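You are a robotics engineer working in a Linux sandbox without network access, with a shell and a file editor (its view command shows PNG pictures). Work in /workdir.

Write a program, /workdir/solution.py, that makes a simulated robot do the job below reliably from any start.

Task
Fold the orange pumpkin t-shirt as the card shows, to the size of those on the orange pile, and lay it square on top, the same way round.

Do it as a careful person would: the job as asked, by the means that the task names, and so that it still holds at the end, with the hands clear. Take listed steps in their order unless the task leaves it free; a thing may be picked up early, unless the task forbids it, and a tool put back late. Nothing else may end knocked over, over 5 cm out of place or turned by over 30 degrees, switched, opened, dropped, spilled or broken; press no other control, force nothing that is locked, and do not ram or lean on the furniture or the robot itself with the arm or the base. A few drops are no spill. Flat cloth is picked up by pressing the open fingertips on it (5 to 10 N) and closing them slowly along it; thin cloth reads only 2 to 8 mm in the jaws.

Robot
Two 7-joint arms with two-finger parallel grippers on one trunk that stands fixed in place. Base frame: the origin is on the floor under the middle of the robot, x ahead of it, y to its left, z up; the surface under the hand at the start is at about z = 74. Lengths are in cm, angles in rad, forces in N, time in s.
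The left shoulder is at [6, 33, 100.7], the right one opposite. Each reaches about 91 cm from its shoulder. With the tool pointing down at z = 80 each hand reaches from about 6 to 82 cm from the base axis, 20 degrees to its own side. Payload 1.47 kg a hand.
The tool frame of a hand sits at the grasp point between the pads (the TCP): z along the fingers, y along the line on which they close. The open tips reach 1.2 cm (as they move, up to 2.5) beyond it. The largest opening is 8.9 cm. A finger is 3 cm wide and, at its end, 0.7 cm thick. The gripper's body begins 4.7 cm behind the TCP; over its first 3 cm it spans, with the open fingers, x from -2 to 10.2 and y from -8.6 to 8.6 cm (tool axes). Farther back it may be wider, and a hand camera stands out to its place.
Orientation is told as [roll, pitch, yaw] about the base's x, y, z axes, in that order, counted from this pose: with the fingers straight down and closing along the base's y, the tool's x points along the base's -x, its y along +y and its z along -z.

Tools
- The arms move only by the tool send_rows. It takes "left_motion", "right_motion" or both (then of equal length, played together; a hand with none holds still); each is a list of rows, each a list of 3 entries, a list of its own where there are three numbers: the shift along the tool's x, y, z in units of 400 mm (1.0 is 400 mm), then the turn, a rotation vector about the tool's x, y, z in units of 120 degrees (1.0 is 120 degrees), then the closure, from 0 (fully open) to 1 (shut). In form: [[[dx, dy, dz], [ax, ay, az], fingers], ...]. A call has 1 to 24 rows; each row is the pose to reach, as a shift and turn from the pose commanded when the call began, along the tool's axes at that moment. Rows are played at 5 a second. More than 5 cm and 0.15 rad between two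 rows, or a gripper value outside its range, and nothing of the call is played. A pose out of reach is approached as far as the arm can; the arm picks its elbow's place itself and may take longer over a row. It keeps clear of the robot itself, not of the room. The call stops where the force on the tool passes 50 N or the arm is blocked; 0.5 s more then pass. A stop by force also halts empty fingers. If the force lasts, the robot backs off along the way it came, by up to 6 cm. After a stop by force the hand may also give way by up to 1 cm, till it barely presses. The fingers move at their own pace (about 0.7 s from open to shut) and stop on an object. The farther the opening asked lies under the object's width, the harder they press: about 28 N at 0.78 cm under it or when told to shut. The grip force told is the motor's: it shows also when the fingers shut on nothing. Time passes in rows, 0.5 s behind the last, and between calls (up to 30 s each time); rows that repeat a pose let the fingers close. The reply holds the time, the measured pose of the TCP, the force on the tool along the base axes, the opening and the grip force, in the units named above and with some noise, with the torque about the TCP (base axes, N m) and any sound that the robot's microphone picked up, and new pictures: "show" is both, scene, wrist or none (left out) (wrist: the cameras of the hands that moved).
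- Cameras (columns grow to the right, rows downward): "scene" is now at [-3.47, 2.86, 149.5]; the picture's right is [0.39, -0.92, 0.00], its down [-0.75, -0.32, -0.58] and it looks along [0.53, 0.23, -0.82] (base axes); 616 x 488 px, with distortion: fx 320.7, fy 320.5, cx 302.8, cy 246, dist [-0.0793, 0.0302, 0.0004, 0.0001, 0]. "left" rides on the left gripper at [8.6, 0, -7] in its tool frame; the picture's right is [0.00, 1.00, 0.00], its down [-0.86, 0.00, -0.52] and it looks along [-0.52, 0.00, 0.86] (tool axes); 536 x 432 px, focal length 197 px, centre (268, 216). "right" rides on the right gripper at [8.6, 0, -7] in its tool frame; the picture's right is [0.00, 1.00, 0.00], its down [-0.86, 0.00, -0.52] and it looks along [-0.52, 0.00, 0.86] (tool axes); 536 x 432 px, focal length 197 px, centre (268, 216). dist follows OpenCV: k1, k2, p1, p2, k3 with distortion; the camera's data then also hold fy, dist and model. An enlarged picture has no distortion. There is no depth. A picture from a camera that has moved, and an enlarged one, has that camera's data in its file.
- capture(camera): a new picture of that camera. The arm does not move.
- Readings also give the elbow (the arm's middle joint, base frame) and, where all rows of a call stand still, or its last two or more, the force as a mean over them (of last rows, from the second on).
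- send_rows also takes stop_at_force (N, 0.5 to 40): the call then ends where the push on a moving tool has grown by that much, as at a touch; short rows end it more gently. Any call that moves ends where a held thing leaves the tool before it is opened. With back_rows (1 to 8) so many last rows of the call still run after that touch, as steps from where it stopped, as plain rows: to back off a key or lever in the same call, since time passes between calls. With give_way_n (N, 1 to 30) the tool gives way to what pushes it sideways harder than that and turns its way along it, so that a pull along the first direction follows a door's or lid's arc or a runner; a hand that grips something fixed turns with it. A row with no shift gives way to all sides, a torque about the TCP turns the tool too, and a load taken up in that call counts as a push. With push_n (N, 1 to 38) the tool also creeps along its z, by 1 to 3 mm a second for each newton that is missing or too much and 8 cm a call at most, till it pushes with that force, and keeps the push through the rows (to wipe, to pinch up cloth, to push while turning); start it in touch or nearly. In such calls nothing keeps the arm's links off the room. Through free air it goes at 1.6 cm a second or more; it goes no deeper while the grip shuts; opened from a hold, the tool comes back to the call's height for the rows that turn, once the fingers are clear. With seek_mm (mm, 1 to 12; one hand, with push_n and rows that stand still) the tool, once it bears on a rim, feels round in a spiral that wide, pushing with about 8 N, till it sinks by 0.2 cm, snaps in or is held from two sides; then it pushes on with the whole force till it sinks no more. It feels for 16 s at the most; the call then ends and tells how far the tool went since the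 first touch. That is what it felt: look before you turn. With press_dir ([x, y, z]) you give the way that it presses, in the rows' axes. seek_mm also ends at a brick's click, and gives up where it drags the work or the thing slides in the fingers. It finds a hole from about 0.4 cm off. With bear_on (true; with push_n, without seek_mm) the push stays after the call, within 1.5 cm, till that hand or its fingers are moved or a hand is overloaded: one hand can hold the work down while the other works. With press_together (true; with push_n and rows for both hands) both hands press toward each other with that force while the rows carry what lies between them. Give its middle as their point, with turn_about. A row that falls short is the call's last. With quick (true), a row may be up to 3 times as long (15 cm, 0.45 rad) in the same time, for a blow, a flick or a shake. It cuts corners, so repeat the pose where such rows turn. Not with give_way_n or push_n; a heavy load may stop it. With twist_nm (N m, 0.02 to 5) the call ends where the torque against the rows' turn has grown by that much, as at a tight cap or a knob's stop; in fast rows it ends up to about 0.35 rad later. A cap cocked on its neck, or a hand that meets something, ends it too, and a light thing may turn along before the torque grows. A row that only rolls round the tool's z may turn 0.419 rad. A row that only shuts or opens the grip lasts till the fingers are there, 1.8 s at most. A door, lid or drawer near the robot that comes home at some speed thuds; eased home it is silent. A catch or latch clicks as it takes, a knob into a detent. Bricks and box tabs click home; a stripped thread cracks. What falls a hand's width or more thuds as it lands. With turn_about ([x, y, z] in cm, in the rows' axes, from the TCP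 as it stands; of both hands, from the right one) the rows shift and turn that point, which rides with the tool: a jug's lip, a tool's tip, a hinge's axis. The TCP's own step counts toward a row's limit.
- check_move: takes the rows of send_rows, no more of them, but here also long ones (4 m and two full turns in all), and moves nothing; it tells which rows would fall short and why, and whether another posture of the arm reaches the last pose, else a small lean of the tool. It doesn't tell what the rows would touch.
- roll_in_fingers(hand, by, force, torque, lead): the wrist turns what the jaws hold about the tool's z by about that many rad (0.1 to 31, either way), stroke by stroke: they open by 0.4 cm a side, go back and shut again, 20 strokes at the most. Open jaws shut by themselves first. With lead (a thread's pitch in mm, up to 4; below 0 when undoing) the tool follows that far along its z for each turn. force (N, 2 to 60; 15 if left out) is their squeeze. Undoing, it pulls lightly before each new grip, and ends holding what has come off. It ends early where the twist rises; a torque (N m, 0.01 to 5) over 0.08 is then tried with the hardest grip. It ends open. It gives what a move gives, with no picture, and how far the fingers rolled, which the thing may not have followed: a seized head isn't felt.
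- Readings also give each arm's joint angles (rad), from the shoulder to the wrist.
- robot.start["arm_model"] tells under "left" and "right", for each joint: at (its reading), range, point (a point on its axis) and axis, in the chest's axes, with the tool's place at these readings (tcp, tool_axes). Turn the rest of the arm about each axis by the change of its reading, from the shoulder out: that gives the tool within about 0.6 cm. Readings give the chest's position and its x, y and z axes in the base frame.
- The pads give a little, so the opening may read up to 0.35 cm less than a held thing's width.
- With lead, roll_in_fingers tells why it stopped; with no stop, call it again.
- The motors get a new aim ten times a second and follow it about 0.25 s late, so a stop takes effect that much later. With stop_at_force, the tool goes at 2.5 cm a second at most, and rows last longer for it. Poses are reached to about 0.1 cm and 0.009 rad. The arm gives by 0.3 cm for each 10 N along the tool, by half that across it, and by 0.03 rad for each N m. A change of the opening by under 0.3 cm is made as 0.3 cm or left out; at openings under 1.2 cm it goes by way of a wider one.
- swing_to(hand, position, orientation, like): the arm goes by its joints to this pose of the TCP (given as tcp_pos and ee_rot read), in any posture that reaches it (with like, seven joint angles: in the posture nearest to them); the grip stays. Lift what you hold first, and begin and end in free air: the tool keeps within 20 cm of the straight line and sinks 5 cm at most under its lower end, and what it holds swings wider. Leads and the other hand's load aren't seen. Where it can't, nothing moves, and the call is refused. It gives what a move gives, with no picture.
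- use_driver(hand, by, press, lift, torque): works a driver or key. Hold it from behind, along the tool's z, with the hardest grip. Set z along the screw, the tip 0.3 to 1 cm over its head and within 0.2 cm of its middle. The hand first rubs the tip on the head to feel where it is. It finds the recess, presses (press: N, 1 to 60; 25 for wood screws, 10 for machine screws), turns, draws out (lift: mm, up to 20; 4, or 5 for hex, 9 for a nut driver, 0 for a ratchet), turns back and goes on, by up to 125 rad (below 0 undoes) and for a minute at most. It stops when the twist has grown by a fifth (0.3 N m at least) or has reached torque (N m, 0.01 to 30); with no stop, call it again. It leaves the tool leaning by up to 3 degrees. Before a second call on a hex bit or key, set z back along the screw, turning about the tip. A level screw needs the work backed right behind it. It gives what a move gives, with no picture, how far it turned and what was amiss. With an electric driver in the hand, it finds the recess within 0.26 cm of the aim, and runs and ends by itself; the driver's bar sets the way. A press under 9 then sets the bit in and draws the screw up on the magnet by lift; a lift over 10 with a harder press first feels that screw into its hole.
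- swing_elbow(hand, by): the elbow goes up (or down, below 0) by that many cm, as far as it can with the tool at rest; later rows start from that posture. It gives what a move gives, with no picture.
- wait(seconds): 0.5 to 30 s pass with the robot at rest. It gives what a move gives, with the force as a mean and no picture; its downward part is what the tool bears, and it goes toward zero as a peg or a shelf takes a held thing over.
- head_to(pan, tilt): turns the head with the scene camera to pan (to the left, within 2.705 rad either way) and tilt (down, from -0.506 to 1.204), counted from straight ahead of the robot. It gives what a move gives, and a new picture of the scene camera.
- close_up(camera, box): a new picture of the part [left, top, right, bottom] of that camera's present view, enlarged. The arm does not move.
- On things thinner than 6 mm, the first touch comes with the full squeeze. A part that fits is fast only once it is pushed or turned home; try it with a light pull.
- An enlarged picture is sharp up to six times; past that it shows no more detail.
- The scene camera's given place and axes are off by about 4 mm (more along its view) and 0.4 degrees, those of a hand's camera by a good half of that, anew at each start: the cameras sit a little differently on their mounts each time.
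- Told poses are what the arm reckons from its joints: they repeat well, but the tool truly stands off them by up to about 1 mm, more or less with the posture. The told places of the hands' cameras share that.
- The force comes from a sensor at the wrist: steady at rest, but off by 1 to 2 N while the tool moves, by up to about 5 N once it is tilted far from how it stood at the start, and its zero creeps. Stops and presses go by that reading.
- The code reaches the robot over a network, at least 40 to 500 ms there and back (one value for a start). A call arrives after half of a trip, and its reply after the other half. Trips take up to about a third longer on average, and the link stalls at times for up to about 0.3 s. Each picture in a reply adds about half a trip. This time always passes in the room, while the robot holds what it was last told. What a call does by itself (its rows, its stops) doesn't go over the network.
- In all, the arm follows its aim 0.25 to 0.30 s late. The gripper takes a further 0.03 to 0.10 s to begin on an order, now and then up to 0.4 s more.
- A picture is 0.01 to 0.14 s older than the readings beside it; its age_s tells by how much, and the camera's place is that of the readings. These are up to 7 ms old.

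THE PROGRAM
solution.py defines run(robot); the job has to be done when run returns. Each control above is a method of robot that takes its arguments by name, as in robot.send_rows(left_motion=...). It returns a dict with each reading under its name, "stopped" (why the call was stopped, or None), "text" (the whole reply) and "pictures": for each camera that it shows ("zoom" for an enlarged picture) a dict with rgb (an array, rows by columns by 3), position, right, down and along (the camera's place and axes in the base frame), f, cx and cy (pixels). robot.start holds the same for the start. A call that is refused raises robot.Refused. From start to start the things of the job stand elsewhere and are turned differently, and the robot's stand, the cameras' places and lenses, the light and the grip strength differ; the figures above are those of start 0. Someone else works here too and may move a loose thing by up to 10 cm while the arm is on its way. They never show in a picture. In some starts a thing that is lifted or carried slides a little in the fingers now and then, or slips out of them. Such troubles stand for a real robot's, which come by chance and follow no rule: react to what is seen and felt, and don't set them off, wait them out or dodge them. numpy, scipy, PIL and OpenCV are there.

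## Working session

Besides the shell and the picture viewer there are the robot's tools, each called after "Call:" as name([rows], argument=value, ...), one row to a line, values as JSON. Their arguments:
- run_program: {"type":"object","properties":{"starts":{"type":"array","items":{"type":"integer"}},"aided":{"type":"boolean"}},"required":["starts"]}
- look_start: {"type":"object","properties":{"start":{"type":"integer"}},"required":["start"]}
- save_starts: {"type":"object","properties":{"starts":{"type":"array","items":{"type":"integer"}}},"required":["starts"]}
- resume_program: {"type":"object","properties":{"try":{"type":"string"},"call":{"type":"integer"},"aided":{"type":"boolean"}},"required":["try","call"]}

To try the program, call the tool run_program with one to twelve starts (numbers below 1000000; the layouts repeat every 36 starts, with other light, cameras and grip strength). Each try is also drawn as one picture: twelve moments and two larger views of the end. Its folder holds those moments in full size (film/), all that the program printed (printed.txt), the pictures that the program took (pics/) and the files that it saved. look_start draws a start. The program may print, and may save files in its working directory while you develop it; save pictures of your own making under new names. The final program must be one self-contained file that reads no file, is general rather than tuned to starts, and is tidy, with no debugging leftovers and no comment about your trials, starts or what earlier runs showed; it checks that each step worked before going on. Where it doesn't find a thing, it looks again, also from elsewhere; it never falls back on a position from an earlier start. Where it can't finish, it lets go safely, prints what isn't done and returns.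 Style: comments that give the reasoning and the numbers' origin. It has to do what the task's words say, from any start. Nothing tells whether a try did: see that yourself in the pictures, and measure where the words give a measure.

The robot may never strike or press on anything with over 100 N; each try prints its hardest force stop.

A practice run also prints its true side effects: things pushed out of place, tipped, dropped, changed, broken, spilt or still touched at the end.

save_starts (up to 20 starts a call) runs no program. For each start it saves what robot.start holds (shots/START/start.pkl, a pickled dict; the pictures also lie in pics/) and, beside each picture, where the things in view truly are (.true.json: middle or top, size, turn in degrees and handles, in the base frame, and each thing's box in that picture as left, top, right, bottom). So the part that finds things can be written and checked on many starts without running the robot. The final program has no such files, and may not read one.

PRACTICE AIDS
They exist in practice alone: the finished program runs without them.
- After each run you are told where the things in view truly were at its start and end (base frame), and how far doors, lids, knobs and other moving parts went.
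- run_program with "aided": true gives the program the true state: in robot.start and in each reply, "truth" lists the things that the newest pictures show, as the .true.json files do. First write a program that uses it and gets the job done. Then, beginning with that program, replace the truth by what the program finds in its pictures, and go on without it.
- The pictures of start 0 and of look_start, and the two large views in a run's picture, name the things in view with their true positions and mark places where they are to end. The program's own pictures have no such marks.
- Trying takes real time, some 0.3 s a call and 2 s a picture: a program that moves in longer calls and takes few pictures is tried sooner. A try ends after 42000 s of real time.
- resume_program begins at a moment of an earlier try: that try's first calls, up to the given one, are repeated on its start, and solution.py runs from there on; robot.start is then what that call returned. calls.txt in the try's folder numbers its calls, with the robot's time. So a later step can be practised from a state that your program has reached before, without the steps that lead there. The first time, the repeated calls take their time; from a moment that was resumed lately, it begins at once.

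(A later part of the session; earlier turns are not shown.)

Call:
run_program(starts=[1,2,3,4,5,6,7,8,10,13,17,19], aided=true)

```text
start 1: the program ran to its end; ended at 10 s after 5 calls; force stops 0; side effects: none; picture: runs/026_start1/film.png
truly, at the start (base frame, cm): orange pumpkin t-shirt middle [60.7, 35.1, 74.2], its own corners (two of the hem, then the upper outer ends) [[39.4, 49.0, 74.2], [41.1, 18.9, 74.2], [72.0, 12.7, 74.3], [69.5, 58.7, 74.3]], the middle of its top edge [78.7, 36.1, 74.2], 100% lying open; fudge bar middle [49.5, -7.5, 75.1], turned -4.0 degrees; orange treat box left inner wall middle [50.0, -19.2, 74.1], turned to 0.0 degrees (shut 90.0, open 0.0); folded pumpkin t-shirt middle [51.5, 70.1, 77.0], turned -90.0 degrees; orange treat box left wall top middle [50.0, -21.9, 74.1], turned to 0.0 degrees (shut 90.0, open 0.0); folded pumpkin t-shirt middle [51.0, 69.3, 75.0], turned -93.0 degrees; orange treat box left outer wall middle [50.0, -24.7, 74.1], turned to -0.0 degrees (shut 90.0, open 0.0); orange treat box left front ear middle [42.4, -25.3, 74.1], turned to -0.0 degrees (shut 90.0, open 0.0); orange treat box left back ear middle [57.6, -25.3, 74.1], turned to 0.0 degrees (shut 90.0, open 0.0)
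truly, at the end (base frame, cm): orange pumpkin t-shirt middle [60.7, 35.1, 74.2], its own corners (two of the hem, then the upper outer ends) [[39.4, 49.0, 74.2], [41.1, 18.9, 74.2], [72.0, 12.7, 74.3], [69.5, 58.7, 74.3]], the middle of its top edge [78.7, 36.1, 74.2], 100% lying open; orange treat box left front ear middle [42.4, -25.3, 74.1], turned to -0.0 degrees (shut 90.0, open 0.0); orange treat box front wall middle [42.3, -36.0, 74.1], turned to 0.0 degrees (shut 90.0, open 0.0); orange treat box left outer wall middle [50.0, -24.7, 74.1], turned to -0.0 degrees (shut 90.0, open 0.0); orange treat box left wall top middle [50.0, -21.9, 74.1], turned to 0.0 degrees (shut 90.0, open 0.0); orange treat box left inner wall middle [50.0, -19.2, 74.1], turned to 0.0 degrees (shut 90.0, open 0.0); orange treat box middle [50.0, -36.0, 74.1], turned -90.0 degrees; fudge bar middle [49.5, -7.5, 75.1], turned -4.0 degrees; orange treat box left back ear middle [57.6, -25.3, 74.1], turned to 0.0 degrees (shut 90.0, open 0.0); orange treat box right front ear middle [42.4, -46.8, 74.1], turned to -0.0 degrees (shut 90.0, open 0.0); orange treat box back wall middle [57.7, -36.0, 74.1], turned to -0.0 degrees (shut 90.0, open 0.0); orange treat box right outer wall middle [50.0, -47.3, 74.1], turned to -0.0 degrees (shut 90.0, open 0.0); orange treat box right wall top middle [50.0, -50.1, 74.1], turned to 0.0 degrees (shut 90.0, open 0.0); orange treat box left lid wing middle [65.4, -26.6, 74.1], turned to 0.0 degrees (shut 90.0, open 0.0); orange treat box right back ear middle [57.6, -46.8, 74.1], turned to 0.0 degrees (shut 90.0, open 0.0); orange treat box right inner wall middle [50.0, -52.8, 74.1], turned to 0.0 degrees (shut 90.0, open 0.0)
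truly, parts that move: orange treat box left inner wall turns from 90 (shut) to 0 (open) degrees: 0 at the start, 0 to 0 on the way, 0 at the end; orange treat box left wall top turns from 90 (shut) to 0 (open) degrees: 0 at the start, 0 to 0 on the way, 0 at the end; orange treat box left outer wall turns from 90 (shut) to 0 (open) degrees: -0 at the start, -0 to -0 on the way, -0 at the end; orange treat box left front ear turns from 90 (shut) to 0 (open) degrees: -0 at the start, -0 to -0 on the way, -0 at the end; orange treat box left back ear turns from 90 (shut) to 0 (open) degrees: 0 at the start, 0 to 0 on the way, 0 at the end; orange treat box front wall turns from 90 (shut) to 0 (open) degrees: 0 at the start, 0 to 0 on the way, 0 at the end; orange treat box back wall turns from 90 (shut) to 0 (open) degrees: -0 at the start, -0 to -0 on the way, -0 at the end; orange treat box right front ear turns from 90 (shut) to 0 (open) degrees: -0 at the start, -0 to -0 on the way, -0 at the end
{'left': Pose(at=(42.01373861508173+45.42j), z=np.float64(29.86379871137511), yaw=np.float64(3.141592653589793), lean=np.complex128(0.0030000000000353017+0j), gap=8.88), 'right': Pose(at=(46.35+0.44j), z=np.float64(30.823793103448267), yaw=np.float64(3.141592653589793), lean=np.complex128(0j), gap=8.88)}
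clock: 9.4
left_tcp_pos: [45.07, 29.98, 120.36]
left_ee_rot: [0.002, 0.21, 3.141]
left_force: [0.0, 0.3, 0.1]
left_mean force: [0.08, 0.3, 0.0]
left_moment: [-0.04, 0.01, -0.01]
left_finger_gap: 8.88
left_grip_force: 0.0
left_joint angles: [-0.374, -0.408, 0.323, 1.789, 0.141, 1.531, -0.054]
left_elbow: [0.01, 28.89, 129.62]
right_tcp_pos: [34.99, -23.97, 95.25]
right_ee_rot: [-0.002, 0.004, -2.096]
right_force: [-0.3, -0.2, 0.1]
right_mean force: [-0.22, -0.22, 0.07]
right_moment: [0.02, -0.04, -0.01]
right_finger_gap: 8.88
right_grip_force: 0.1
right_joint angles: [0.185, -0.574, 0.101, 2.602, 0.066, 1.11, -0.805]
right_elbow: [-5.4, -34.6, 128.1]
chest position: [0.01, 0.01, 100.71]
chest axes: [[1.0, 0.0, 0.0], [0.0, 1.0, 0.0], [0.0, 0.0, 1.0]]
head pan, tilt: [0.609, 0.953]
1798969690.6038253 6.961147308349609

start 2: the program ran to its end; ended at 9 s after 5 calls; force stops 0; side effects: none; picture: runs/026_start2/film.png
truly, at the start (base frame, cm): orange pumpkin t-shirt middle [51.3, 28.9, 74.2], its own corners (two of the hem, then the upper outer ends) [[30.1, 43.0, 74.2], [31.5, 12.9, 74.2], [62.4, 6.4, 74.3], [60.3, 52.4, 74.3]], the middle of its top edge [69.3, 29.8, 74.2], 100% lying open; fudge bar middle [44.5, -12.5, 75.1], turned -4.0 degrees; folded pumpkin t-shirt middle [45.6, 65.4, 77.0], turned -99.0 degrees; folded pumpkin t-shirt middle [44.8, 64.7, 75.0], turned -102.0 degrees; orange treat box left inner wall middle [45.0, -24.2, 74.1], turned to 0.0 degrees (shut 90.0, open 0.0); orange treat box left wall top middle [45.0, -26.9, 74.1], turned to 0.0 degrees (shut 90.0, open 0.0); orange treat box left outer wall middle [45.0, -29.7, 74.1], turned to -0.0 degrees (shut 90.0, open 0.0); orange treat box left back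 ear middle [52.6, -30.2, 74.1], turned to 0.0 degrees (shut 90.0, open 0.0); orange treat box left front ear middle [37.4, -30.2, 74.1], turned to -0.0 degrees (shut 90.0, open 0.0); orange treat box left lid wing middle [60.4, -31.5, 74.1], turned to 0.0 degrees (shut 90.0, open 0.0)
truly, at the end (base frame, cm): orange pumpkin t-shirt middle [51.3, 28.9, 74.2], its own corners (two of the hem, then the upper outer ends) [[30.1, 43.0, 74.2], [31.5, 12.9, 74.2], [62.4, 6.4, 74.3], [60.3, 52.4, 74.3]], the middle of its top edge [69.3, 29.8, 74.2], 100% lying open; orange treat box left front ear middle [37.4, -30.2, 74.1], turned to -0.0 degrees (shut 90.0, open 0.0); orange treat box left inner wall middle [45.0, -24.2, 74.1], turned to 0.0 degrees (shut 90.0, open 0.0); orange treat box left wall top middle [45.0, -26.9, 74.1], turned to 0.0 degrees (shut 90.0, open 0.0); orange treat box left outer wall middle [45.0, -29.7, 74.1], turned to -0.0 degrees (shut 90.0, open 0.0); fudge bar middle [44.5, -12.5, 75.1], turned -4.0 degrees; orange treat box front wall middle [37.3, -41.0, 74.1], turned to 0.0 degrees (shut 90.0, open 0.0); orange treat box left back ear middle [52.6, -30.2, 74.1], turned to 0.0 degrees (shut 90.0, open 0.0); orange treat box middle [45.0, -41.0, 74.1], turned -90.0 degrees; orange treat box back wall middle [52.7, -41.0, 74.1], turned to -0.0 degrees (shut 90.0, open 0.0); orange treat box left lid wing middle [60.4, -31.5, 74.1], turned to 0.0 degrees (shut 90.0, open 0.0); orange treat box right front ear middle [37.4, -51.8, 74.1], turned to -0.0 degrees (shut 90.0, open 0.0); orange treat box right outer wall middle [45.0, -52.3, 74.1], turned to -0.0 degrees (shut 90.0, open 0.0); orange treat box lid middle [60.2, -41.0, 74.1],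 turned to -0.0 degrees (shut 90.0, open 0.0); orange treat box right wall top middle [45.0, -55.1, 74.1], turned to 0.0 degrees (shut 90.0, open 0.0); orange treat box right back ear middle [52.6, -51.8, 74.1], turned to 0.0 degrees (shut 90.0, open 0.0)
truly, parts that move: orange treat box left inner wall turns from 90 (shut) to 0 (open) degrees: 0 at the start, 0 to 0 on the way, 0 at the end; orange treat box left wall top turns from 90 (shut) to 0 (open) degrees: 0 at the start, 0 to 0 on the way, 0 at the end; orange treat box left outer wall turns from 90 (shut) to 0 (open) degrees: -0 at the start, -0 to -0 on the way, -0 at the end; orange treat box left back ear turns from 90 (shut) to 0 (open) degrees: 0 at the start, 0 to 0 on the way, 0 at the end; orange treat box left front ear turns from 90 (shut) to 0 (open) degrees: -0 at the start, -0 to -0 on the way, -0 at the end; orange treat box left lid wing turns from 90 (shut) to 0 (open) degrees: 0 at the start, 0 to 0 on the way, 0 at the end; orange treat box front wall turns from 90 (shut) to 0 (open) degrees: 0 at the start, 0 to 0 on the way, 0 at the end; orange treat box back wall turns from 90 (shut) to 0 (open) degrees: -0 at the start, -0 to -0 on the way, -0 at the end
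{'left': Pose(at=(33.86+52.75j), z=np.float64(30.093793103448277), yaw=np.float64(3.143592653589793), lean=np.complex128(0j), gap=8.88), 'right': Pose(at=(46.29+0.86j), z=np.float64(25.533793103448275), yaw=np.float64(3.141592653589793), lean=np.complex128(0j), gap=8.88)}
clock: 9.1
left_tcp_pos: [45.03, 29.98, 120.29]
left_ee_rot: [0.0, 0.204, 3.14]
left_force: [0.1, -0.1, -0.2]
left_mean force: [0.14, -0.05, -0.09]
left_moment: [0.01, 0.01, 0.0]
left_finger_gap: 8.88
left_grip_force: 0.0
left_joint angles: [-0.164, -0.384, 0.18, 1.787, 0.065, 1.529, 0.01]
left_elbow: [0.11, 31.1, 129.78]
right_tcp_pos: [34.96, -24.0, 95.17]
right_ee_rot: [-0.002, 0.004, -2.098]
right_force: [0.3, 0.0, -0.2]
right_mean force: [0.2, -0.05, -0.16]
right_moment: [0.01, 0.05, 0.0]
right_finger_gap: 8.88
right_grip_force: 0.0
right_joint angles: [0.15, -0.578, 0.133, 2.604, 0.086, 1.11, -0.82]
right_elbow: [-5.59, -34.0, 128.1]
chest position: [-0.0, 0.01, 100.7]
chest axes: [[1.0, 0.0, 0.0], [0.0, 1.0, 0.0], [0.0, 0.0, 1.0]]
head pan, tilt: [0.513, 0.995]
1798969690.3173795 6.621065378189087

start 3: the program ran to its end; ended at 9 s after 5 calls; force stops 0; side effects: none; picture: runs/026_start3/film.png
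truly, at the start (base frame, cm): orange pumpkin t-shirt middle [53.9, 34.5, 74.2], its own corners (two of the hem, then the upper outer ends) [[31.7, 47.0, 74.2], [35.3, 17.1, 74.2], [66.6, 12.8, 74.3], [61.2, 58.5, 74.3]], the middle of its top edge [71.8, 36.6, 74.2], 100% lying open; fudge bar middle [44.5, -7.5, 75.1], turned -4.0 degrees; folded pumpkin t-shirt middle [46.4, 70.5, 77.0], turned -74.0 degrees; orange treat box left inner wall middle [45.0, -19.2, 74.1], turned to 0.0 degrees (shut 90.0, open 0.0); folded pumpkin t-shirt middle [46.0, 70.0, 75.0], turned -76.0 degrees; orange treat box left wall top middle [45.0, -21.9, 74.1], turned to 0.0 degrees (shut 90.0, open 0.0); orange treat box left outer wall middle [45.0, -24.7, 74.1], turned to -0.0 degrees (shut 90.0, open 0.0); orange treat box left back ear middle [52.6, -25.2, 74.1], turned to 0.0 degrees (shut 90.0, open 0.0); orange treat box left front ear middle [37.4, -25.2, 74.1], turned to -0.0 degrees (shut 90.0, open 0.0)
truly, at the end (base frame, cm): orange pumpkin t-shirt middle [53.9, 34.5, 74.2], its own corners (two of the hem, then the upper outer ends) [[31.7, 47.0, 74.2], [35.3, 17.1, 74.2], [66.6, 12.8, 74.3], [61.2, 58.5, 74.3]], the middle of its top edge [71.8, 36.6, 74.2], 100% lying open; orange treat box left front ear middle [37.4, -25.2, 74.1], turned to -0.0 degrees (shut 90.0, open 0.0); orange treat box left outer wall middle [45.0, -24.7, 74.1], turned to -0.0 degrees (shut 90.0, open 0.0); orange treat box left wall top middle [45.0, -21.9, 74.1], turned to 0.0 degrees (shut 90.0, open 0.0); orange treat box left inner wall middle [45.0, -19.2, 74.1], turned to 0.0 degrees (shut 90.0, open 0.0); orange treat box front wall middle [37.3, -36.0, 74.1], turned to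 0.0 degrees (shut 90.0, open 0.0); orange treat box middle [45.0, -36.0, 74.1], turned -90.0 degrees; orange treat box left back ear middle [52.6, -25.2, 74.1], turned to 0.0 degrees (shut 90.0, open 0.0); fudge bar middle [44.5, -7.5, 75.1], turned -4.0 degrees; orange treat box back wall middle [52.7, -36.0, 74.1], turned to -0.0 degrees (shut 90.0, open 0.0); orange treat box right front ear middle [37.4, -46.8, 74.1], turned to -0.0 degrees (shut 90.0, open 0.0); orange treat box right outer wall middle [45.0, -47.3, 74.1], turned to -0.0 degrees (shut 90.0, open 0.0); orange treat box left lid wing middle [60.4, -26.5, 74.1], turned to 0.0 degrees (shut 90.0, open 0.0); orange treat box lid middle [60.2, -36.0, 74.1], turned to -0.0 degrees (shut 90.0, open 0.0); orange treat box right wall top middle [45.0, -50.1, 74.1], turned to 0.0 degrees (shut 90.0, open 0.0); orange treat box right back ear middle [52.6, -46.8, 74.1], turned to 0.0 degrees (shut 90.0, open 0.0)
truly, parts that move: orange treat box left inner wall turns from 90 (shut) to 0 (open) degrees: 0 at the start, 0 to 0 on the way, 0 at the end; orange treat box left wall top turns from 90 (shut) to 0 (open) degrees: 0 at the start, 0 to 0 on the way, 0 at the end; orange treat box left outer wall turns from 90 (shut) to 0 (open) degrees: -0 at the start, -0 to -0 on the way, -0 at the end; orange treat box left back ear turns from 90 (shut) to 0 (open) degrees: 0 at the start, 0 to 0 on the way, 0 at the end; orange treat box left front ear turns from 90 (shut) to 0 (open) degrees: -0 at the start, -0 to -0 on the way, -0 at the end; orange treat box front wall turns from 90 (shut) to 0 (open) degrees: 0 at the start, 0 to 0 on the way, 0 at the end; orange treat box back wall turns from 90 (shut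) to 0 (open) degrees: -0 at the start, -0 to -0 on the way, -0 at the end; orange treat box left lid wing turns from 90 (shut) to 0 (open) degrees: 0 at the start, 0 to 0 on the way, 0 at the end
{'left': Pose(at=(39.23002479983053+49.14495992477364j), z=np.float64(33.000009919986766), yaw=np.float64(3.1365926535897932), lean=np.complex128(1.999991666688346e-05+0.003999950000126728j), gap=8.9), 'right': Pose(at=(45.52+8.23j), z=np.float64(27.180000000000007), yaw=np.float64(3.141592653589793), lean=np.complex128(0j), gap=8.9)}
clock: 9.0
left_tcp_pos: [45.07, 30.06, 120.31]
left_ee_rot: [0.002, 0.206, -3.14]
left_force: [-0.2, 0.1, 0.1]
left_mean force: [-0.13, -0.1, -0.01]
left_moment: [-0.02, -0.02, 0.0]
left_finger_gap: 8.9
left_grip_force: 0.0
left_joint angles: [-0.358, -0.401, 0.312, 1.785, 0.133, 1.534, -0.045]
left_elbow: [0.09, 29.11, 129.59]
right_tcp_pos: [35.03, -23.99, 95.23]
right_ee_rot: [-0.002, 0.005, -2.091]
right_force: [-0.1, 0.1, -0.2]
right_mean force: [-0.04, 0.03, -0.18]
right_moment: [-0.02, -0.01, 0.0]
right_finger_gap: 8.9
right_grip_force: 0.2
right_joint angles: [0.342, -0.571, -0.038, 2.602, -0.019, 1.107, -0.735]
right_elbow: [-4.69, -37.01, 128.19]
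chest position: [-0.0, 0.0, 100.7]
chest axes: [[1.0, 0.0, 0.0], [0.0, 1.0, 0.0], [0.0, 0.0, 1.0]]
head pan, tilt: [0.567, 0.972]
1798969706.977424 6.143771648406982

start 4: the program ran to its end; ended at 9 s after 5 calls; force stops 0; side effects: none; picture: runs/026_start4/film.png
truly, at the start (base frame, cm): orange pumpkin t-shirt middle [57.8, 29.9, 74.2], its own corners (two of the hem, then the upper outer ends) [[36.1, 43.2, 74.2], [38.6, 13.2, 74.2], [69.8, 7.9, 74.3], [65.9, 53.7, 74.3]], the middle of its top edge [75.7, 31.5, 74.2], 100% lying open; fudge bar middle [49.5, -12.5, 75.1], turned -4.0 degrees; folded pumpkin t-shirt middle [49.5, 63.9, 77.0], turned -91.0 degrees; folded pumpkin t-shirt middle [48.9, 63.2, 75.0], turned -94.0 degrees; orange treat box left inner wall middle [50.0, -24.2, 74.1], turned to 0.0 degrees (shut 90.0, open 0.0); orange treat box left wall top middle [50.0, -26.9, 74.1], turned to 0.0 degrees (shut 90.0, open 0.0); orange treat box left outer wall middle [50.0, -29.7, 74.1], turned to -0.0 degrees (shut 90.0, open 0.0); orange treat box left front ear middle [42.4, -30.2, 74.1], turned to -0.0 degrees (shut 90.0, open 0.0); orange treat box left back ear middle [57.6, -30.2, 74.1], turned to 0.0 degrees (shut 90.0, open 0.0)
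truly, at the end (base frame, cm): orange pumpkin t-shirt middle [57.8, 29.9, 74.2], its own corners (two of the hem, then the upper outer ends) [[36.1, 43.2, 74.2], [38.6, 13.2, 74.2], [69.8, 7.9, 74.3], [65.9, 53.7, 74.3]], the middle of its top edge [75.7, 31.5, 74.2], 100% lying open; orange treat box left front ear middle [42.4, -30.2, 74.1], turned to -0.0 degrees (shut 90.0, open 0.0); orange treat box left inner wall middle [50.0, -24.2, 74.1], turned to 0.0 degrees (shut 90.0, open 0.0); orange treat box left wall top middle [50.0, -26.9, 74.1], turned to 0.0 degrees (shut 90.0, open 0.0); orange treat box left outer wall middle [50.0, -29.7, 74.1], turned to -0.0 degrees (shut 90.0, open 0.0); fudge bar middle [49.5, -12.5, 75.1], turned -4.0 degrees; orange treat box front wall middle [42.3, -41.0, 74.1], turned to 0.0 degrees (shut 90.0, open 0.0); orange treat box middle [50.0, -41.0, 74.1], turned -90.0 degrees; orange treat box left back ear middle [57.6, -30.2, 74.1], turned to 0.0 degrees (shut 90.0, open 0.0); orange treat box back wall middle [57.7, -41.0, 74.1], turned to -0.0 degrees (shut 90.0, open 0.0); orange treat box right front ear middle [42.4, -51.8, 74.1], turned to -0.0 degrees (shut 90.0, open 0.0); orange treat box left lid wing middle [65.4, -31.5, 74.1], turned to 0.0 degrees (shut 90.0, open 0.0); orange treat box right outer wall middle [50.0, -52.3, 74.1], turned to -0.0 degrees (shut 90.0, open 0.0); orange treat box right wall top middle [50.0, -55.1, 74.1], turned to 0.0 degrees (shut 90.0, open 0.0); orange treat box lid middle [65.2, -41.0, 74.1], turned to -0.0 degrees (shut 90.0, open 0.0); orange treat box right back ear middle [57.6, -51.8, 74.1], turned to 0.0 degrees (shut 90.0, open 0.0)
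truly, parts that move: orange treat box left inner wall turns from 90 (shut) to 0 (open) degrees: 0 at the start, 0 to 0 on the way, 0 at the end; orange treat box left wall top turns from 90 (shut) to 0 (open) degrees: 0 at the start, 0 to 0 on the way, 0 at the end; orange treat box left outer wall turns from 90 (shut) to 0 (open) degrees: -0 at the start, -0 to -0 on the way, -0 at the end; orange treat box left front ear turns from 90 (shut) to 0 (open) degrees: -0 at the start, -0 to -0 on the way, -0 at the end; orange treat box left back ear turns from 90 (shut) to 0 (open) degrees: 0 at the start, 0 to 0 on the way, 0 at the end; orange treat box front wall turns from 90 (shut) to 0 (open) degrees: 0 at the start, 0 to 0 on the way, 0 at the end; orange treat box back wall turns from 90 (shut) to 0 (open) degrees: -0 at the start, -0 to -0 on the way, -0 at the end; orange treat box left lid wing turns from 90 (shut) to 0 (open) degrees: 0 at the start, 0 to 0 on the way, 0 at the end
{'left': Pose(at=(39.94249241213149+50.02j), z=np.float64(31.68379559586124), yaw=np.float64(3.141592653589793), lean=np.complex128(0.0019999999999620703+0j), gap=8.88), 'right': Pose(at=(46.27-0.36j), z=np.float64(29.473793103448273), yaw=np.float64(3.141592653589793), lean=np.complex128(0j), gap=8.88)}
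clock: 9.2
left_tcp_pos: [45.02, 30.0, 120.4]
left_ee_rot: [0.004, 0.207, -3.14]
left_force: [0.1, 0.1, 0.0]
left_mean force: [0.08, 0.15, -0.02]
left_moment: [-0.02, 0.01, -0.01]
left_finger_gap: 8.88
left_grip_force: 0.1
left_joint angles: [-0.452, -0.419, 0.374, 1.785, 0.171, 1.539, -0.079]
left_elbow: [0.09, 28.02, 129.51]
right_tcp_pos: [34.99, -24.04, 95.24]
right_ee_rot: [0.0, 0.005, -2.096]
right_force: [-0.1, -0.2, -0.2]
right_mean force: [-0.19, -0.21, -0.24]
right_moment: [0.03, -0.01, -0.01]
right_finger_gap: 8.88
right_grip_force: 0.0
right_joint angles: [0.124, -0.581, 0.155, 2.602, 0.098, 1.112, -0.834]
right_elbow: [-5.71, -33.68, 128.0]
chest position: [-0.02, -0.01, 100.7]
chest axes: [[1.0, 0.0, 0.0], [0.0, 1.0, 0.0], [0.0, 0.0, 1.0]]
head pan, tilt: [0.511, 0.953]
1798969690.5692894 7.174793481826782

start 5: the program ran to its end; ended at 9 s after 5 calls; force stops 0; side effects: none; picture: runs/026_start5/film.png
truly, at the start (base frame, cm): orange pumpkin t-shirt middle [54.1, 39.8, 74.2], its own corners (two of the hem, then the upper outer ends) [[33.0, 54.0, 74.2], [34.2, 23.9, 74.2], [65.1, 17.2, 74.3], [63.2, 63.2, 74.3]], the middle of its top edge [72.1, 40.6, 74.2], 100% lying open; fudge bar middle [44.5, -2.5, 75.1], turned -4.0 degrees; orange treat box left inner wall middle [45.0, -14.2, 74.1], turned to 0.0 degrees (shut 90.0, open 0.0); orange treat box left wall top middle [45.0, -16.9, 74.1], turned to 0.0 degrees (shut 90.0, open 0.0); orange treat box left outer wall middle [45.0, -19.7, 74.1], turned to -0.0 degrees (shut 90.0, open 0.0); orange treat box left back ear middle [52.6, -20.3, 74.1], turned to 0.0 degrees (shut 90.0, open 0.0); orange treat box left front ear middle [37.4, -20.3, 74.1], turned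 to -0.0 degrees (shut 90.0, open 0.0); orange treat box left lid wing middle [60.4, -21.6, 74.1], turned to 0.0 degrees (shut 90.0, open 0.0); folded pumpkin t-shirt middle [49.9, 76.4, 77.0], turned -88.0 degrees; folded pumpkin t-shirt middle [49.4, 75.7, 75.0], turned -90.0 degrees
truly, at the end (base frame, cm): orange pumpkin t-shirt middle [54.1, 39.8, 74.2], its own corners (two of the hem, then the upper outer ends) [[33.0, 54.0, 74.2], [34.2, 23.9, 74.2], [65.1, 17.2, 74.3], [63.2, 63.2, 74.3]], the middle of its top edge [72.1, 40.6, 74.2], 100% lying open; orange treat box left front ear middle [37.4, -20.3, 74.1], turned to -0.0 degrees (shut 90.0, open 0.0); orange treat box front wall middle [37.3, -31.0, 74.1], turned to 0.0 degrees (shut 90.0, open 0.0); orange treat box left outer wall middle [45.0, -19.7, 74.1], turned to -0.0 degrees (shut 90.0, open 0.0); orange treat box middle [45.0, -31.0, 74.1], turned -90.0 degrees; orange treat box left wall top middle [45.0, -16.9, 74.1], turned to 0.0 degrees (shut 90.0, open 0.0); orange treat box left inner wall middle [45.0, -14.2, 74.1], turned to 0.0 degrees (shut 90.0, open 0.0); orange treat box right front ear middle [37.4, -41.8, 74.1], turned to -0.0 degrees (shut 90.0, open 0.0); orange treat box left back ear middle [52.6, -20.3, 74.1], turned to 0.0 degrees (shut 90.0, open 0.0); orange treat box back wall middle [52.7, -31.0, 74.1], turned to -0.0 degrees (shut 90.0, open 0.0); orange treat box right outer wall middle [45.0, -42.3, 74.1], turned to -0.0 degrees (shut 90.0, open 0.0); fudge bar middle [44.5, -2.5, 75.1], turned -4.0 degrees; orange treat box right wall top middle [45.0, -45.1, 74.1], turned to 0.0 degrees (shut 90.0, open 0.0); orange treat box right back ear middle [52.6, -41.8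, 74.1], turned to 0.0 degrees (shut 90.0, open 0.0); orange treat box left lid wing middle [60.4, -21.6, 74.1], turned to 0.0 degrees (shut 90.0, open 0.0); orange treat box right inner wall middle [45.0, -47.8, 74.1], turned to 0.0 degrees (shut 90.0, open 0.0)
truly, parts that move: orange treat box left inner wall turns from 90 (shut) to 0 (open) degrees: 0 at the start, 0 to 0 on the way, 0 at the end; orange treat box left wall top turns from 90 (shut) to 0 (open) degrees: 0 at the start, 0 to 0 on the way, 0 at the end; orange treat box left outer wall turns from 90 (shut) to 0 (open) degrees: -0 at the start, -0 to -0 on the way, -0 at the end; orange treat box left back ear turns from 90 (shut) to 0 (open) degrees: 0 at the start, 0 to 0 on the way, 0 at the end; orange treat box left front ear turns from 90 (shut) to 0 (open) degrees: -0 at the start, -0 to -0 on the way, -0 at the end; orange treat box left lid wing turns from 90 (shut) to 0 (open) degrees: 0 at the start, 0 to 0 on the way, 0 at the end; orange treat box front wall turns from 90 (shut) to 0 (open) degrees: 0 at the start, 0 to 0 on the way, 0 at the end; orange treat box back wall turns from 90 (shut) to 0 (open) degrees: -0 at the start, -0 to -0 on the way, -0 at the end
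{'left': Pose(at=(40.53+43.22j), z=np.float64(29.056896551724137), yaw=np.float64(3.141592653589793), lean=np.complex128(0j), gap=8.89), 'right': Pose(at=(46.25+1.55j), z=np.float64(31.17689655172414), yaw=np.float64(3.141592653589793), lean=np.complex128(0j), gap=8.89)}
clock: 9.2
left_tcp_pos: [45.07, 30.06, 120.39]
left_ee_rot: [0.002, 0.208, -3.138]
left_force: [-0.3, 0.2, 0.0]
left_mean force: [-0.31, 0.21, -0.08]
left_moment: [-0.04, -0.04, 0.0]
left_finger_gap: 8.89
left_grip_force: 0.0
left_joint angles: [-0.031, -0.379, 0.084, 1.789, 0.021, 1.524, 0.054]
left_elbow: [0.01, 32.4, 129.89]
right_tcp_pos: [34.98, -23.97, 95.26]
right_ee_rot: [-0.002, 0.002, -2.094]
right_force: [0.0, 0.0, -0.1]
right_mean force: [0.02, 0.02, -0.1]
right_moment: [0.0, 0.0, 0.0]
right_finger_gap: 8.89
right_grip_force: 0.0
right_joint angles: [0.206, -0.571, 0.084, 2.599, 0.054, 1.112, -0.794]
right_elbow: [-5.31, -34.91, 128.19]
chest position: [-0.01, -0.0, 100.72]
chest axes: [[1.0, 0.0, 0.0], [0.0, 1.0, 0.0], [0.0, 0.0, 1.0]]
head pan, tilt: [0.513, 0.93]
1798969707.2678165 6.142797231674194

start 6: the program ran to its end; ended at 11 s after 5 calls; force stops 0; side effects: none; picture: runs/026_start6/film.png
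truly, at the start (base frame, cm): orange pumpkin t-shirt middle [58.3, 29.5, 74.2], its own corners (two of the hem, then the upper outer ends) [[37.2, 43.7, 74.2], [38.5, 13.6, 74.2], [69.4, 7.0, 74.3], [67.4, 52.9, 74.3]], the middle of its top edge [76.3, 30.3, 74.2], 100% lying open; fudge bar middle [49.5, -12.5, 75.1], turned -4.0 degrees; folded pumpkin t-shirt middle [55.0, 67.0, 77.0], turned -89.0 degrees; folded pumpkin t-shirt middle [54.5, 66.3, 75.0], turned -92.0 degrees; orange treat box left inner wall middle [50.0, -24.2, 74.1], turned to 0.0 degrees (shut 90.0, open 0.0); orange treat box left wall top middle [50.0, -26.9, 74.1], turned to 0.0 degrees (shut 90.0, open 0.0); orange treat box left outer wall middle [50.0, -29.7, 74.1], turned to -0.0 degrees (shut 90.0, open 0.0); orange treat box left front ear middle [42.4, -30.3, 74.1], turned to -0.0 degrees (shut 90.0, open 0.0)
truly, at the end (base frame, cm): orange pumpkin t-shirt middle [58.3, 29.5, 74.2], its own corners (two of the hem, then the upper outer ends) [[37.2, 43.7, 74.2], [38.5, 13.6, 74.2], [69.4, 7.0, 74.3], [67.4, 52.9, 74.3]], the middle of its top edge [76.3, 30.3, 74.2], 100% lying open; orange treat box left front ear middle [42.4, -30.3, 74.1], turned to -0.0 degrees (shut 90.0, open 0.0); orange treat box left inner wall middle [50.0, -24.2, 74.1], turned to 0.0 degrees (shut 90.0, open 0.0); orange treat box left wall top middle [50.0, -26.9, 74.1], turned to 0.0 degrees (shut 90.0, open 0.0); orange treat box left outer wall middle [50.0, -29.7, 74.1], turned to -0.0 degrees (shut 90.0, open 0.0); fudge bar middle [49.5, -12.5, 75.1], turned -4.0 degrees; orange treat box front wall middle [42.3, -41.0, 74.1], turned to 0.0 degrees (shut 90.0, open 0.0); orange treat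 box middle [50.0, -41.0, 74.1], turned -90.0 degrees; orange treat box left back ear middle [57.6, -30.3, 74.1], turned to 0.0 degrees (shut 90.0, open 0.0); orange treat box back wall middle [57.7, -41.0, 74.1], turned to -0.0 degrees (shut 90.0, open 0.0); orange treat box right front ear middle [42.4, -51.8, 74.1], turned to -0.0 degrees (shut 90.0, open 0.0); orange treat box left lid wing middle [65.4, -31.6, 74.1], turned to 0.0 degrees (shut 90.0, open 0.0); orange treat box right outer wall middle [50.0, -52.3, 74.1], turned to -0.0 degrees (shut 90.0, open 0.0); orange treat box right wall top middle [50.0, -55.1, 74.1], turned to 0.0 degrees (shut 90.0, open 0.0); orange treat box lid middle [65.2, -41.0, 74.1], turned to -0.0 degrees (shut 90.0, open 0.0); orange treat box right back ear middle [57.6, -51.8, 74.1], turned to 0.0 degrees (shut 90.0, open 0.0)
truly, parts that move: orange treat box left inner wall turns from 90 (shut) to 0 (open) degrees: 0 at the start, 0 to 0 on the way, 0 at the end; orange treat box left wall top turns from 90 (shut) to 0 (open) degrees: 0 at the start, 0 to 0 on the way, 0 at the end; orange treat box left outer wall turns from 90 (shut) to 0 (open) degrees: -0 at the start, -0 to -0 on the way, -0 at the end; orange treat box left front ear turns from 90 (shut) to 0 (open) degrees: -0 at the start, -0 to -0 on the way, -0 at the end; orange treat box front wall turns from 90 (shut) to 0 (open) degrees: 0 at the start, 0 to 0 on the way, 0 at the end; orange treat box left back ear turns from 90 (shut) to 0 (open) degrees: 0 at the start, 0 to 0 on the way, 0 at the end; orange treat box back wall turns from 90 (shut) to 0 (open) degrees: -0 at the start, -0 to -0 on the way, -0 at the end; orange treat box left lid wing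 turns from 90 (shut) to 0 (open) degrees: 0 at the start, 0 to 0 on the way, 0 at the end
{'left': Pose(at=(39.67+50.34j), z=np.float64(29.91379310344827), yaw=np.float64(3.141592653589793), lean=np.complex128(0j), gap=8.88), 'right': Pose(at=(46.04000498482094+4.477507592853328j), z=np.float64(27.173795595861236), yaw=np.float64(3.143592653589793), lean=np.complex128(3.999997333258133e-06-0.001999995999963404j), gap=8.88)}
clock: 10.3
left_tcp_pos: [44.99, 29.99, 120.36]
left_ee_rot: [0.001, 0.211, -3.138]
left_force: [0.2, -0.2, 0.0]
left_mean force: [0.15, -0.17, 0.05]
left_moment: [0.04, 0.02, 0.01]
left_finger_gap: 8.88
left_grip_force: 0.1
left_joint angles: [-0.436, -0.421, 0.365, 1.792, 0.166, 1.534, -0.072]
left_elbow: [-0.01, 28.12, 129.38]
right_tcp_pos: [34.94, -23.97, 95.24]
right_ee_rot: [-0.004, 0.002, -2.089]
right_force: [0.2, -0.3, 0.3]
right_mean force: [0.13, -0.23, 0.34]
right_moment: [0.04, 0.04, -0.01]
right_finger_gap: 8.88
right_grip_force: 0.1
right_joint angles: [0.304, -0.569, -0.003, 2.601, 0.002, 1.112, -0.752]
right_elbow: [-4.81, -36.4, 128.21]
chest position: [-0.01, -0.0, 100.72]
chest axes: [[1.0, 0.0, 0.0], [0.0, 1.0, 0.0], [0.0, 0.0, 1.0]]
head pan, tilt: [0.387, 0.922]
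1798969691.0610332 7.518580436706543

start 7: the program ran to its end; ended at 9 s after 5 calls; force stops 0; side effects: none; picture: runs/026_start7/film.png
truly, at the start (base frame, cm): orange pumpkin t-shirt middle [53.4, 32.7, 74.2], its own corners (two of the hem, then the upper outer ends) [[30.9, 44.5, 74.2], [35.4, 14.7, 74.2], [66.8, 11.4, 74.3], [59.9, 56.9, 74.3]], the middle of its top edge [71.2, 35.4, 74.2], 100% lying open; fudge bar middle [44.5, -7.5, 75.1], turned -4.0 degrees; folded pumpkin t-shirt middle [46.0, 68.9, 77.0], turned -86.0 degrees; folded pumpkin t-shirt middle [45.6, 68.2, 75.0], turned -89.0 degrees; orange treat box left inner wall middle [45.0, -19.2, 74.1], turned to 0.0 degrees (shut 90.0, open 0.0); orange treat box left wall top middle [45.0, -21.9, 74.1], turned to 0.0 degrees (shut 90.0, open 0.0); orange treat box left outer wall middle [45.0, -24.7, 74.1], turned to -0.0 degrees (shut 90.0, open 0.0); orange treat box left back ear middle [52.6, -25.2, 74.1], turned to 0.0 degrees (shut 90.0, open 0.0); orange treat box left front ear middle [37.4, -25.2, 74.1], turned to -0.0 degrees (shut 90.0, open 0.0)
truly, at the end (base frame, cm): orange pumpkin t-shirt middle [53.4, 32.7, 74.2], its own corners (two of the hem, then the upper outer ends) [[30.9, 44.5, 74.2], [35.4, 14.7, 74.2], [66.8, 11.4, 74.3], [59.9, 56.9, 74.3]], the middle of its top edge [71.2, 35.4, 74.2], 100% lying open; orange treat box left front ear middle [37.4, -25.2, 74.1], turned to -0.0 degrees (shut 90.0, open 0.0); orange treat box left outer wall middle [45.0, -24.7, 74.1], turned to -0.0 degrees (shut 90.0, open 0.0); orange treat box left wall top middle [45.0, -21.9, 74.1], turned to 0.0 degrees (shut 90.0, open 0.0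); orange treat box left inner wall middle [45.0, -19.2, 74.1], turned to 0.0 degrees (shut 90.0, open 0.0); orange treat box front wall middle [37.3, -36.0, 74.1], turned to 0.0 degrees (shut 90.0, open 0.0); orange treat box middle [45.0, -36.0, 74.1], turned -90.0 degrees; orange treat box left back ear middle [52.6, -25.2, 74.1], turned to 0.0 degrees (shut 90.0, open 0.0); fudge bar middle [44.5, -7.5, 75.1], turned -4.0 degrees; orange treat box back wall middle [52.7, -36.0, 74.1], turned to -0.0 degrees (shut 90.0, open 0.0); orange treat box right front ear middle [37.4, -46.8, 74.1], turned to -0.0 degrees (shut 90.0, open 0.0); orange treat box right outer wall middle [45.0, -47.3, 74.1], turned to -0.0 degrees (shut 90.0, open 0.0); orange treat box left lid wing middle [60.4, -26.5, 74.1], turned to 0.0 degrees (shut 90.0, open 0.0); orange treat box right wall top middle [45.0, -50.1, 74.1], turned to 0.0 degrees (shut 90.0, open 0.0); orange treat box lid middle [60.2, -36.0, 74.1], turned to -0.0 degrees (shut 90.0, open 0.0); orange treat box right back ear middle [52.6, -46.8, 74.1], turned to 0.0 degrees (shut 90.0, open 0.0)
truly, parts that move: orange treat box left inner wall turns from 90 (shut) to 0 (open) degrees: 0 at the start, 0 to 0 on the way, 0 at the end; orange treat box left wall top turns from 90 (shut) to 0 (open) degrees: 0 at the start, 0 to 0 on the way, 0 at the end; orange treat box left outer wall turns from 90 (shut) to 0 (open) degrees: -0 at the start, -0 to -0 on the way, -0 at the end; orange treat box left back ear turns from 90 (shut) to 0 (open) degrees: 0 at the start, 0 to 0 on the way, 0 at the end; orange treat box left front ear turns from 90 (shut) to 0 (open) degrees: -0 at the start, -0 to -0 on the way, -0 at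 the end; orange treat box front wall turns from 90 (shut) to 0 (open) degrees: 0 at the start, 0 to 0 on the way, 0 at the end; orange treat box back wall turns from 90 (shut) to 0 (open) degrees: -0 at the start, -0 to -0 on the way, -0 at the end; orange treat box left lid wing turns from 90 (shut) to 0 (open) degrees: 0 at the start, 0 to 0 on the way, 0 at the end
{'left': Pose(at=(44.37+46.21750138097609j), z=np.float64(28.850692153792266), yaw=np.float64(3.141592653589793), lean=np.complex128(1.2246467991241279e-19-0.0019999999999620703j), gap=8.87), 'right': Pose(at=(45.86750138597333+5.789995002765283j), z=np.float64(28.370692153792277), yaw=np.float64(3.143592653589793), lean=np.complex128(-0.001999995999963404-3.999997333257812e-06j), gap=8.87)}
clock: 9.2
left_tcp_pos: [45.06, 30.01, 120.31]
left_ee_rot: [0.002, 0.211, -3.14]
left_force: [-0.1, -0.1, 0.4]
left_mean force: [-0.01, -0.06, 0.23]
left_moment: [0.02, 0.0, 0.0]
left_finger_gap: 8.87
left_grip_force: 0.1
left_joint angles: [-0.436, -0.419, 0.365, 1.791, 0.166, 1.532, -0.073]
left_elbow: [0.09, 28.2, 129.52]
right_tcp_pos: [34.94, -23.95, 95.22]
right_ee_rot: [0.0, 0.003, -2.093]
right_force: [0.2, -0.1, -0.2]
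right_mean force: [0.24, -0.05, -0.13]
right_moment: [0.02, 0.03, 0.0]
right_finger_gap: 8.87
right_grip_force: 0.1
right_joint angles: [0.337, -0.572, -0.031, 2.604, -0.017, 1.108, -0.731]
right_elbow: [-4.79, -36.98, 128.21]
chest position: [-0.01, -0.01, 100.7]
chest axes: [[1.0, 0.0, 0.0], [0.0, 1.0, 0.0], [0.0, 0.0, 1.0]]
head pan, tilt: [0.517, 0.967]
1798969688.7339172 7.137078523635864

start 8: the program ran to its end; ended at 9 s after 5 calls; force stops 0; side effects: none; picture: runs/026_start8/film.png
truly, at the start (base frame, cm): orange pumpkin t-shirt middle [49.1, 28.4, 74.2], its own corners (two of the hem, then the upper outer ends) [[27.7, 42.2, 74.2], [29.5, 12.1, 74.2], [60.6, 6.1, 74.3], [57.8, 52.0, 74.3]], the middle of its top edge [67.1, 29.5, 74.2], 100% lying open; fudge bar middle [39.5, -12.5, 75.1], turned -4.0 degrees; folded pumpkin t-shirt middle [46.0, 66.8, 77.0], turned -82.0 degrees; folded pumpkin t-shirt middle [45.5, 66.3, 75.0], turned -85.0 degrees; orange treat box left inner wall middle [40.0, -24.2, 74.1], turned to 0.0 degrees (shut 90.0, open 0.0); orange treat box left wall top middle [40.0, -26.9, 74.1], turned to 0.0 degrees (shut 90.0, open 0.0)
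truly, at the end (base frame, cm): orange pumpkin t-shirt middle [49.1, 28.4, 74.2], its own corners (two of the hem, then the upper outer ends) [[27.7, 42.2, 74.2], [29.5, 12.1, 74.2], [60.6, 6.1, 74.3], [57.8, 52.0, 74.3]], the middle of its top edge [67.1, 29.5, 74.2], 100% lying open; orange treat box left inner wall middle [40.0, -24.2, 74.1], turned to 0.0 degrees (shut 90.0, open 0.0); orange treat box left wall top middle [40.0, -26.9, 74.1], turned to 0.0 degrees (shut 90.0, open 0.0); orange treat box left front ear middle [32.4, -30.3, 74.1], turned to -0.0 degrees (shut 90.0, open 0.0); orange treat box left outer wall middle [40.0, -29.7, 74.1], turned to -0.0 degrees (shut 90.0, open 0.0); fudge bar middle [39.5, -12.5, 75.1], turned -4.0 degrees; orange treat box left back ear middle [47.6, -30.3, 74.1], turned to 0.0 degrees (shut 90.0, open 0.0); orange treat box front wall middle [32.3, -41.0, 74.1], turned to 0.0 degrees (shut 90.0, open 0.0); orange treat box middle [40.0, -41.0, 74.1], turned -90.0 degrees; orange treat box back wall middle [47.7, -41.0, 74.1], turned to -0.0 degrees (shut 90.0, open 0.0); orange treat box left lid wing middle [55.4, -31.6, 74.1], turned to 0.0 degrees (shut 90.0, open 0.0); orange treat box lid middle [55.2, -41.0, 74.1], turned to -0.0 degrees (shut 90.0, open 0.0); orange treat box right front ear middle [32.4, -51.8, 74.1], turned to -0.0 degrees (shut 90.0, open 0.0); orange treat box right outer wall middle [40.0, -52.3, 74.1], turned to -0.0 degrees (shut 90.0, open 0.0); orange treat box right back ear middle [47.6, -51.8, 74.1], turned to 0.0 degrees (shut 90.0, open 0.0); orange treat box right wall top middle [40.0, -55.1, 74.1], turned to 0.0 degrees (shut 90.0, open 0.0)
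truly, parts that move: orange treat box left inner wall turns from 90 (shut) to 0 (open) degrees: 0 at the start, 0 to 0 on the way, 0 at the end; orange treat box left wall top turns from 90 (shut) to 0 (open) degrees: 0 at the start, 0 to 0 on the way, 0 at the end; orange treat box left outer wall turns from 90 (shut) to 0 (open) degrees: -0 at the start, -0 to -0 on the way, -0 at the end; orange treat box left front ear turns from 90 (shut) to 0 (open) degrees: -0 at the start, -0 to -0 on the way, -0 at the end; orange treat box left back ear turns from 90 (shut) to 0 (open) degrees: 0 at the start, 0 to 0 on the way, 0 at the end; orange treat box front wall turns from 90 (shut) to 0 (open) degrees: 0 at the start, 0 to 0 on the way, 0 at the end; orange treat box left lid wing turns from 90 (shut) to 0 (open) degrees: 0 at the start, 0 to 0 on the way, 0 at the end; orange treat box back wall turns from 90 (shut) to 0 (open) degrees: -0 at the start, -0 to -0 on the way, -0 at the end
{'left': Pose(at=(36.6+53.2j), z=np.float64(32.503793103448274), yaw=np.float64(3.141592653589793), lean=np.complex128(0j), gap=8.88), 'right': Pose(at=(45.59750759285333+7.407507587868506j), z=np.float64(25.293798088269227), yaw=np.float64(3.1415946535911266), lean=np.complex128(-0.001999997333314725-0.0020000013333160587j), gap=8.88)}
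clock: 8.9
left_tcp_pos: [45.04, 29.98, 120.39]
left_ee_rot: [-0.002, 0.21, -3.138]
left_force: [0.2, 0.0, 0.2]
left_mean force: [0.17, -0.03, 0.18]
left_moment: [-0.01, 0.04, 0.0]
left_finger_gap: 8.88
left_grip_force: 0.1
left_joint angles: [-0.056, -0.382, 0.105, 1.791, 0.028, 1.522, 0.049]
left_elbow: [-0.0, 32.08, 129.8]
right_tcp_pos: [35.05, -24.0, 95.21]
right_ee_rot: [-0.001, 0.002, -2.091]
right_force: [0.0, -0.1, -0.1]
right_mean force: [-0.07, -0.03, 0.01]
right_moment: [0.03, -0.01, 0.0]
right_finger_gap: 8.88
right_grip_force: 0.1
right_joint angles: [0.349, -0.569, -0.045, 2.601, -0.024, 1.108, -0.728]
right_elbow: [-4.61, -37.1, 128.19]
chest position: [0.01, 0.0, 100.7]
chest axes: [[1.0, 0.0, 0.0], [0.0, 1.0, 0.0], [0.0, 0.0, 1.0]]
head pan, tilt: [0.442, 1.007]
1798969705.4472706 6.05506157875061

start 10: the program ran to its end; ended at 10 s after 5 calls; force stops 0; side effects: none; picture: runs/026_start10/film.png
truly, at the start (base frame, cm): orange pumpkin t-shirt middle [49.6, 37.8, 74.2], its own corners (two of the hem, then the upper outer ends) [[27.4, 50.3, 74.2], [31.0, 20.4, 74.2], [62.4, 16.2, 74.3], [56.8, 61.9, 74.3]], the middle of its top edge [67.5, 40.0, 74.2], 100% lying open; fudge bar middle [39.5, -2.5, 75.1], turned -4.0 degrees; folded pumpkin t-shirt middle [42.5, 75.5, 77.0], turned -100.0 degrees; folded pumpkin t-shirt middle [41.7, 74.9, 75.0], turned -103.0 degrees; orange treat box left inner wall middle [40.0, -14.2, 74.1], turned to 0.0 degrees (shut 90.0, open 0.0); orange treat box left wall top middle [40.0, -16.9, 74.1], turned to 0.0 degrees (shut 90.0, open 0.0); orange treat box left outer wall middle [40.0, -19.7, 74.1], turned to -0.0 degrees (shut 90.0, open 0.0); orange treat box left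 front ear middle [32.4, -20.3, 74.1], turned to -0.0 degrees (shut 90.0, open 0.0); orange treat box left back ear middle [47.6, -20.3, 74.1], turned to 0.0 degrees (shut 90.0, open 0.0)
truly, at the end (base frame, cm): orange pumpkin t-shirt middle [49.6, 37.8, 74.2], its own corners (two of the hem, then the upper outer ends) [[27.4, 50.3, 74.2], [31.0, 20.4, 74.2], [62.4, 16.2, 74.3], [56.8, 61.9, 74.3]], the middle of its top edge [67.5, 40.0, 74.2], 100% lying open; orange treat box left front ear middle [32.4, -20.3, 74.1], turned to -0.0 degrees (shut 90.0, open 0.0); orange treat box left outer wall middle [40.0, -19.7, 74.1], turned to -0.0 degrees (shut 90.0, open 0.0); orange treat box front wall middle [32.3, -31.0, 74.1], turned to 0.0 degrees (shut 90.0, open 0.0); orange treat box middle [40.0, -31.0, 74.1], turned -90.0 degrees; orange treat box left wall top middle [40.0, -16.9, 74.1], turned to 0.0 degrees (shut 90.0, open 0.0); orange treat box left inner wall middle [40.0, -14.2, 74.1], turned to 0.0 degrees (shut 90.0, open 0.0); orange treat box left back ear middle [47.6, -20.3, 74.1], turned to 0.0 degrees (shut 90.0, open 0.0); orange treat box back wall middle [47.7, -31.0, 74.1], turned to -0.0 degrees (shut 90.0, open 0.0); orange treat box right front ear middle [32.4, -41.8, 74.1], turned to -0.0 degrees (shut 90.0, open 0.0); orange treat box right outer wall middle [40.0, -42.3, 74.1], turned to -0.0 degrees (shut 90.0, open 0.0); orange treat box left lid wing middle [55.4, -21.6, 74.1], turned to 0.0 degrees (shut 90.0, open 0.0); fudge bar middle [39.5, -2.5, 75.1], turned -4.0 degrees; orange treat box lid middle [55.2, -31.0, 74.1], turned to -0.0 degrees (shut 90.0, open 0.0); orange treat box right wall top middle [40.0, -45.1,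 74.1], turned to 0.0 degrees (shut 90.0, open 0.0); orange treat box right back ear middle [47.6, -41.8, 74.1], turned to 0.0 degrees (shut 90.0, open 0.0)
truly, parts that move: orange treat box left inner wall turns from 90 (shut) to 0 (open) degrees: 0 at the start, 0 to 0 on the way, 0 at the end; orange treat box left wall top turns from 90 (shut) to 0 (open) degrees: 0 at the start, 0 to 0 on the way, 0 at the end; orange treat box left outer wall turns from 90 (shut) to 0 (open) degrees: -0 at the start, -0 to -0 on the way, -0 at the end; orange treat box left front ear turns from 90 (shut) to 0 (open) degrees: -0 at the start, -0 to -0 on the way, -0 at the end; orange treat box left back ear turns from 90 (shut) to 0 (open) degrees: 0 at the start, 0 to 0 on the way, 0 at the end; orange treat box front wall turns from 90 (shut) to 0 (open) degrees: 0 at the start, 0 to 0 on the way, 0 at the end; orange treat box back wall turns from 90 (shut) to 0 (open) degrees: -0 at the start, -0 to -0 on the way, -0 at the end; orange treat box left lid wing turns from 90 (shut) to 0 (open) degrees: 0 at the start, 0 to 0 on the way, 0 at the end
{'left': Pose(at=(36.73751379973333+44.43000497240716j), z=np.float64(23.716899037930204), yaw=np.float64(3.1395926535897933), lean=np.complex128(-0.001999995999963404+3.999997333257812e-06j), gap=8.89), 'right': Pose(at=(38.56+6.76j), z=np.float64(32.94689655172414), yaw=np.float64(3.141592653589793), lean=np.complex128(0j), gap=8.89)}
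clock: 9.6
left_tcp_pos: [45.03, 29.99, 120.35]
left_ee_rot: [0.002, 0.208, -3.138]
left_force: [0.3, -0.3, 0.2]
left_mean force: [0.25, -0.23, 0.11]
left_moment: [0.04, 0.07, 0.0]
left_finger_gap: 8.89
left_grip_force: 0.2
left_joint angles: [-0.201, -0.389, 0.204, 1.789, 0.079, 1.527, 0.005]
left_elbow: [0.01, 30.68, 129.81]
right_tcp_pos: [35.04, -24.03, 95.2]
right_ee_rot: [-0.002, 0.004, -2.089]
right_force: [-0.1, -0.1, 0.2]
right_mean force: [-0.16, -0.14, 0.2]
right_moment: [0.02, -0.01, 0.01]
right_finger_gap: 8.89
right_grip_force: 0.0
right_joint angles: [0.36, -0.571, -0.056, 2.602, -0.03, 1.107, -0.726]
right_elbow: [-4.6, -37.3, 128.19]
chest position: [-0.0, -0.01, 100.71]
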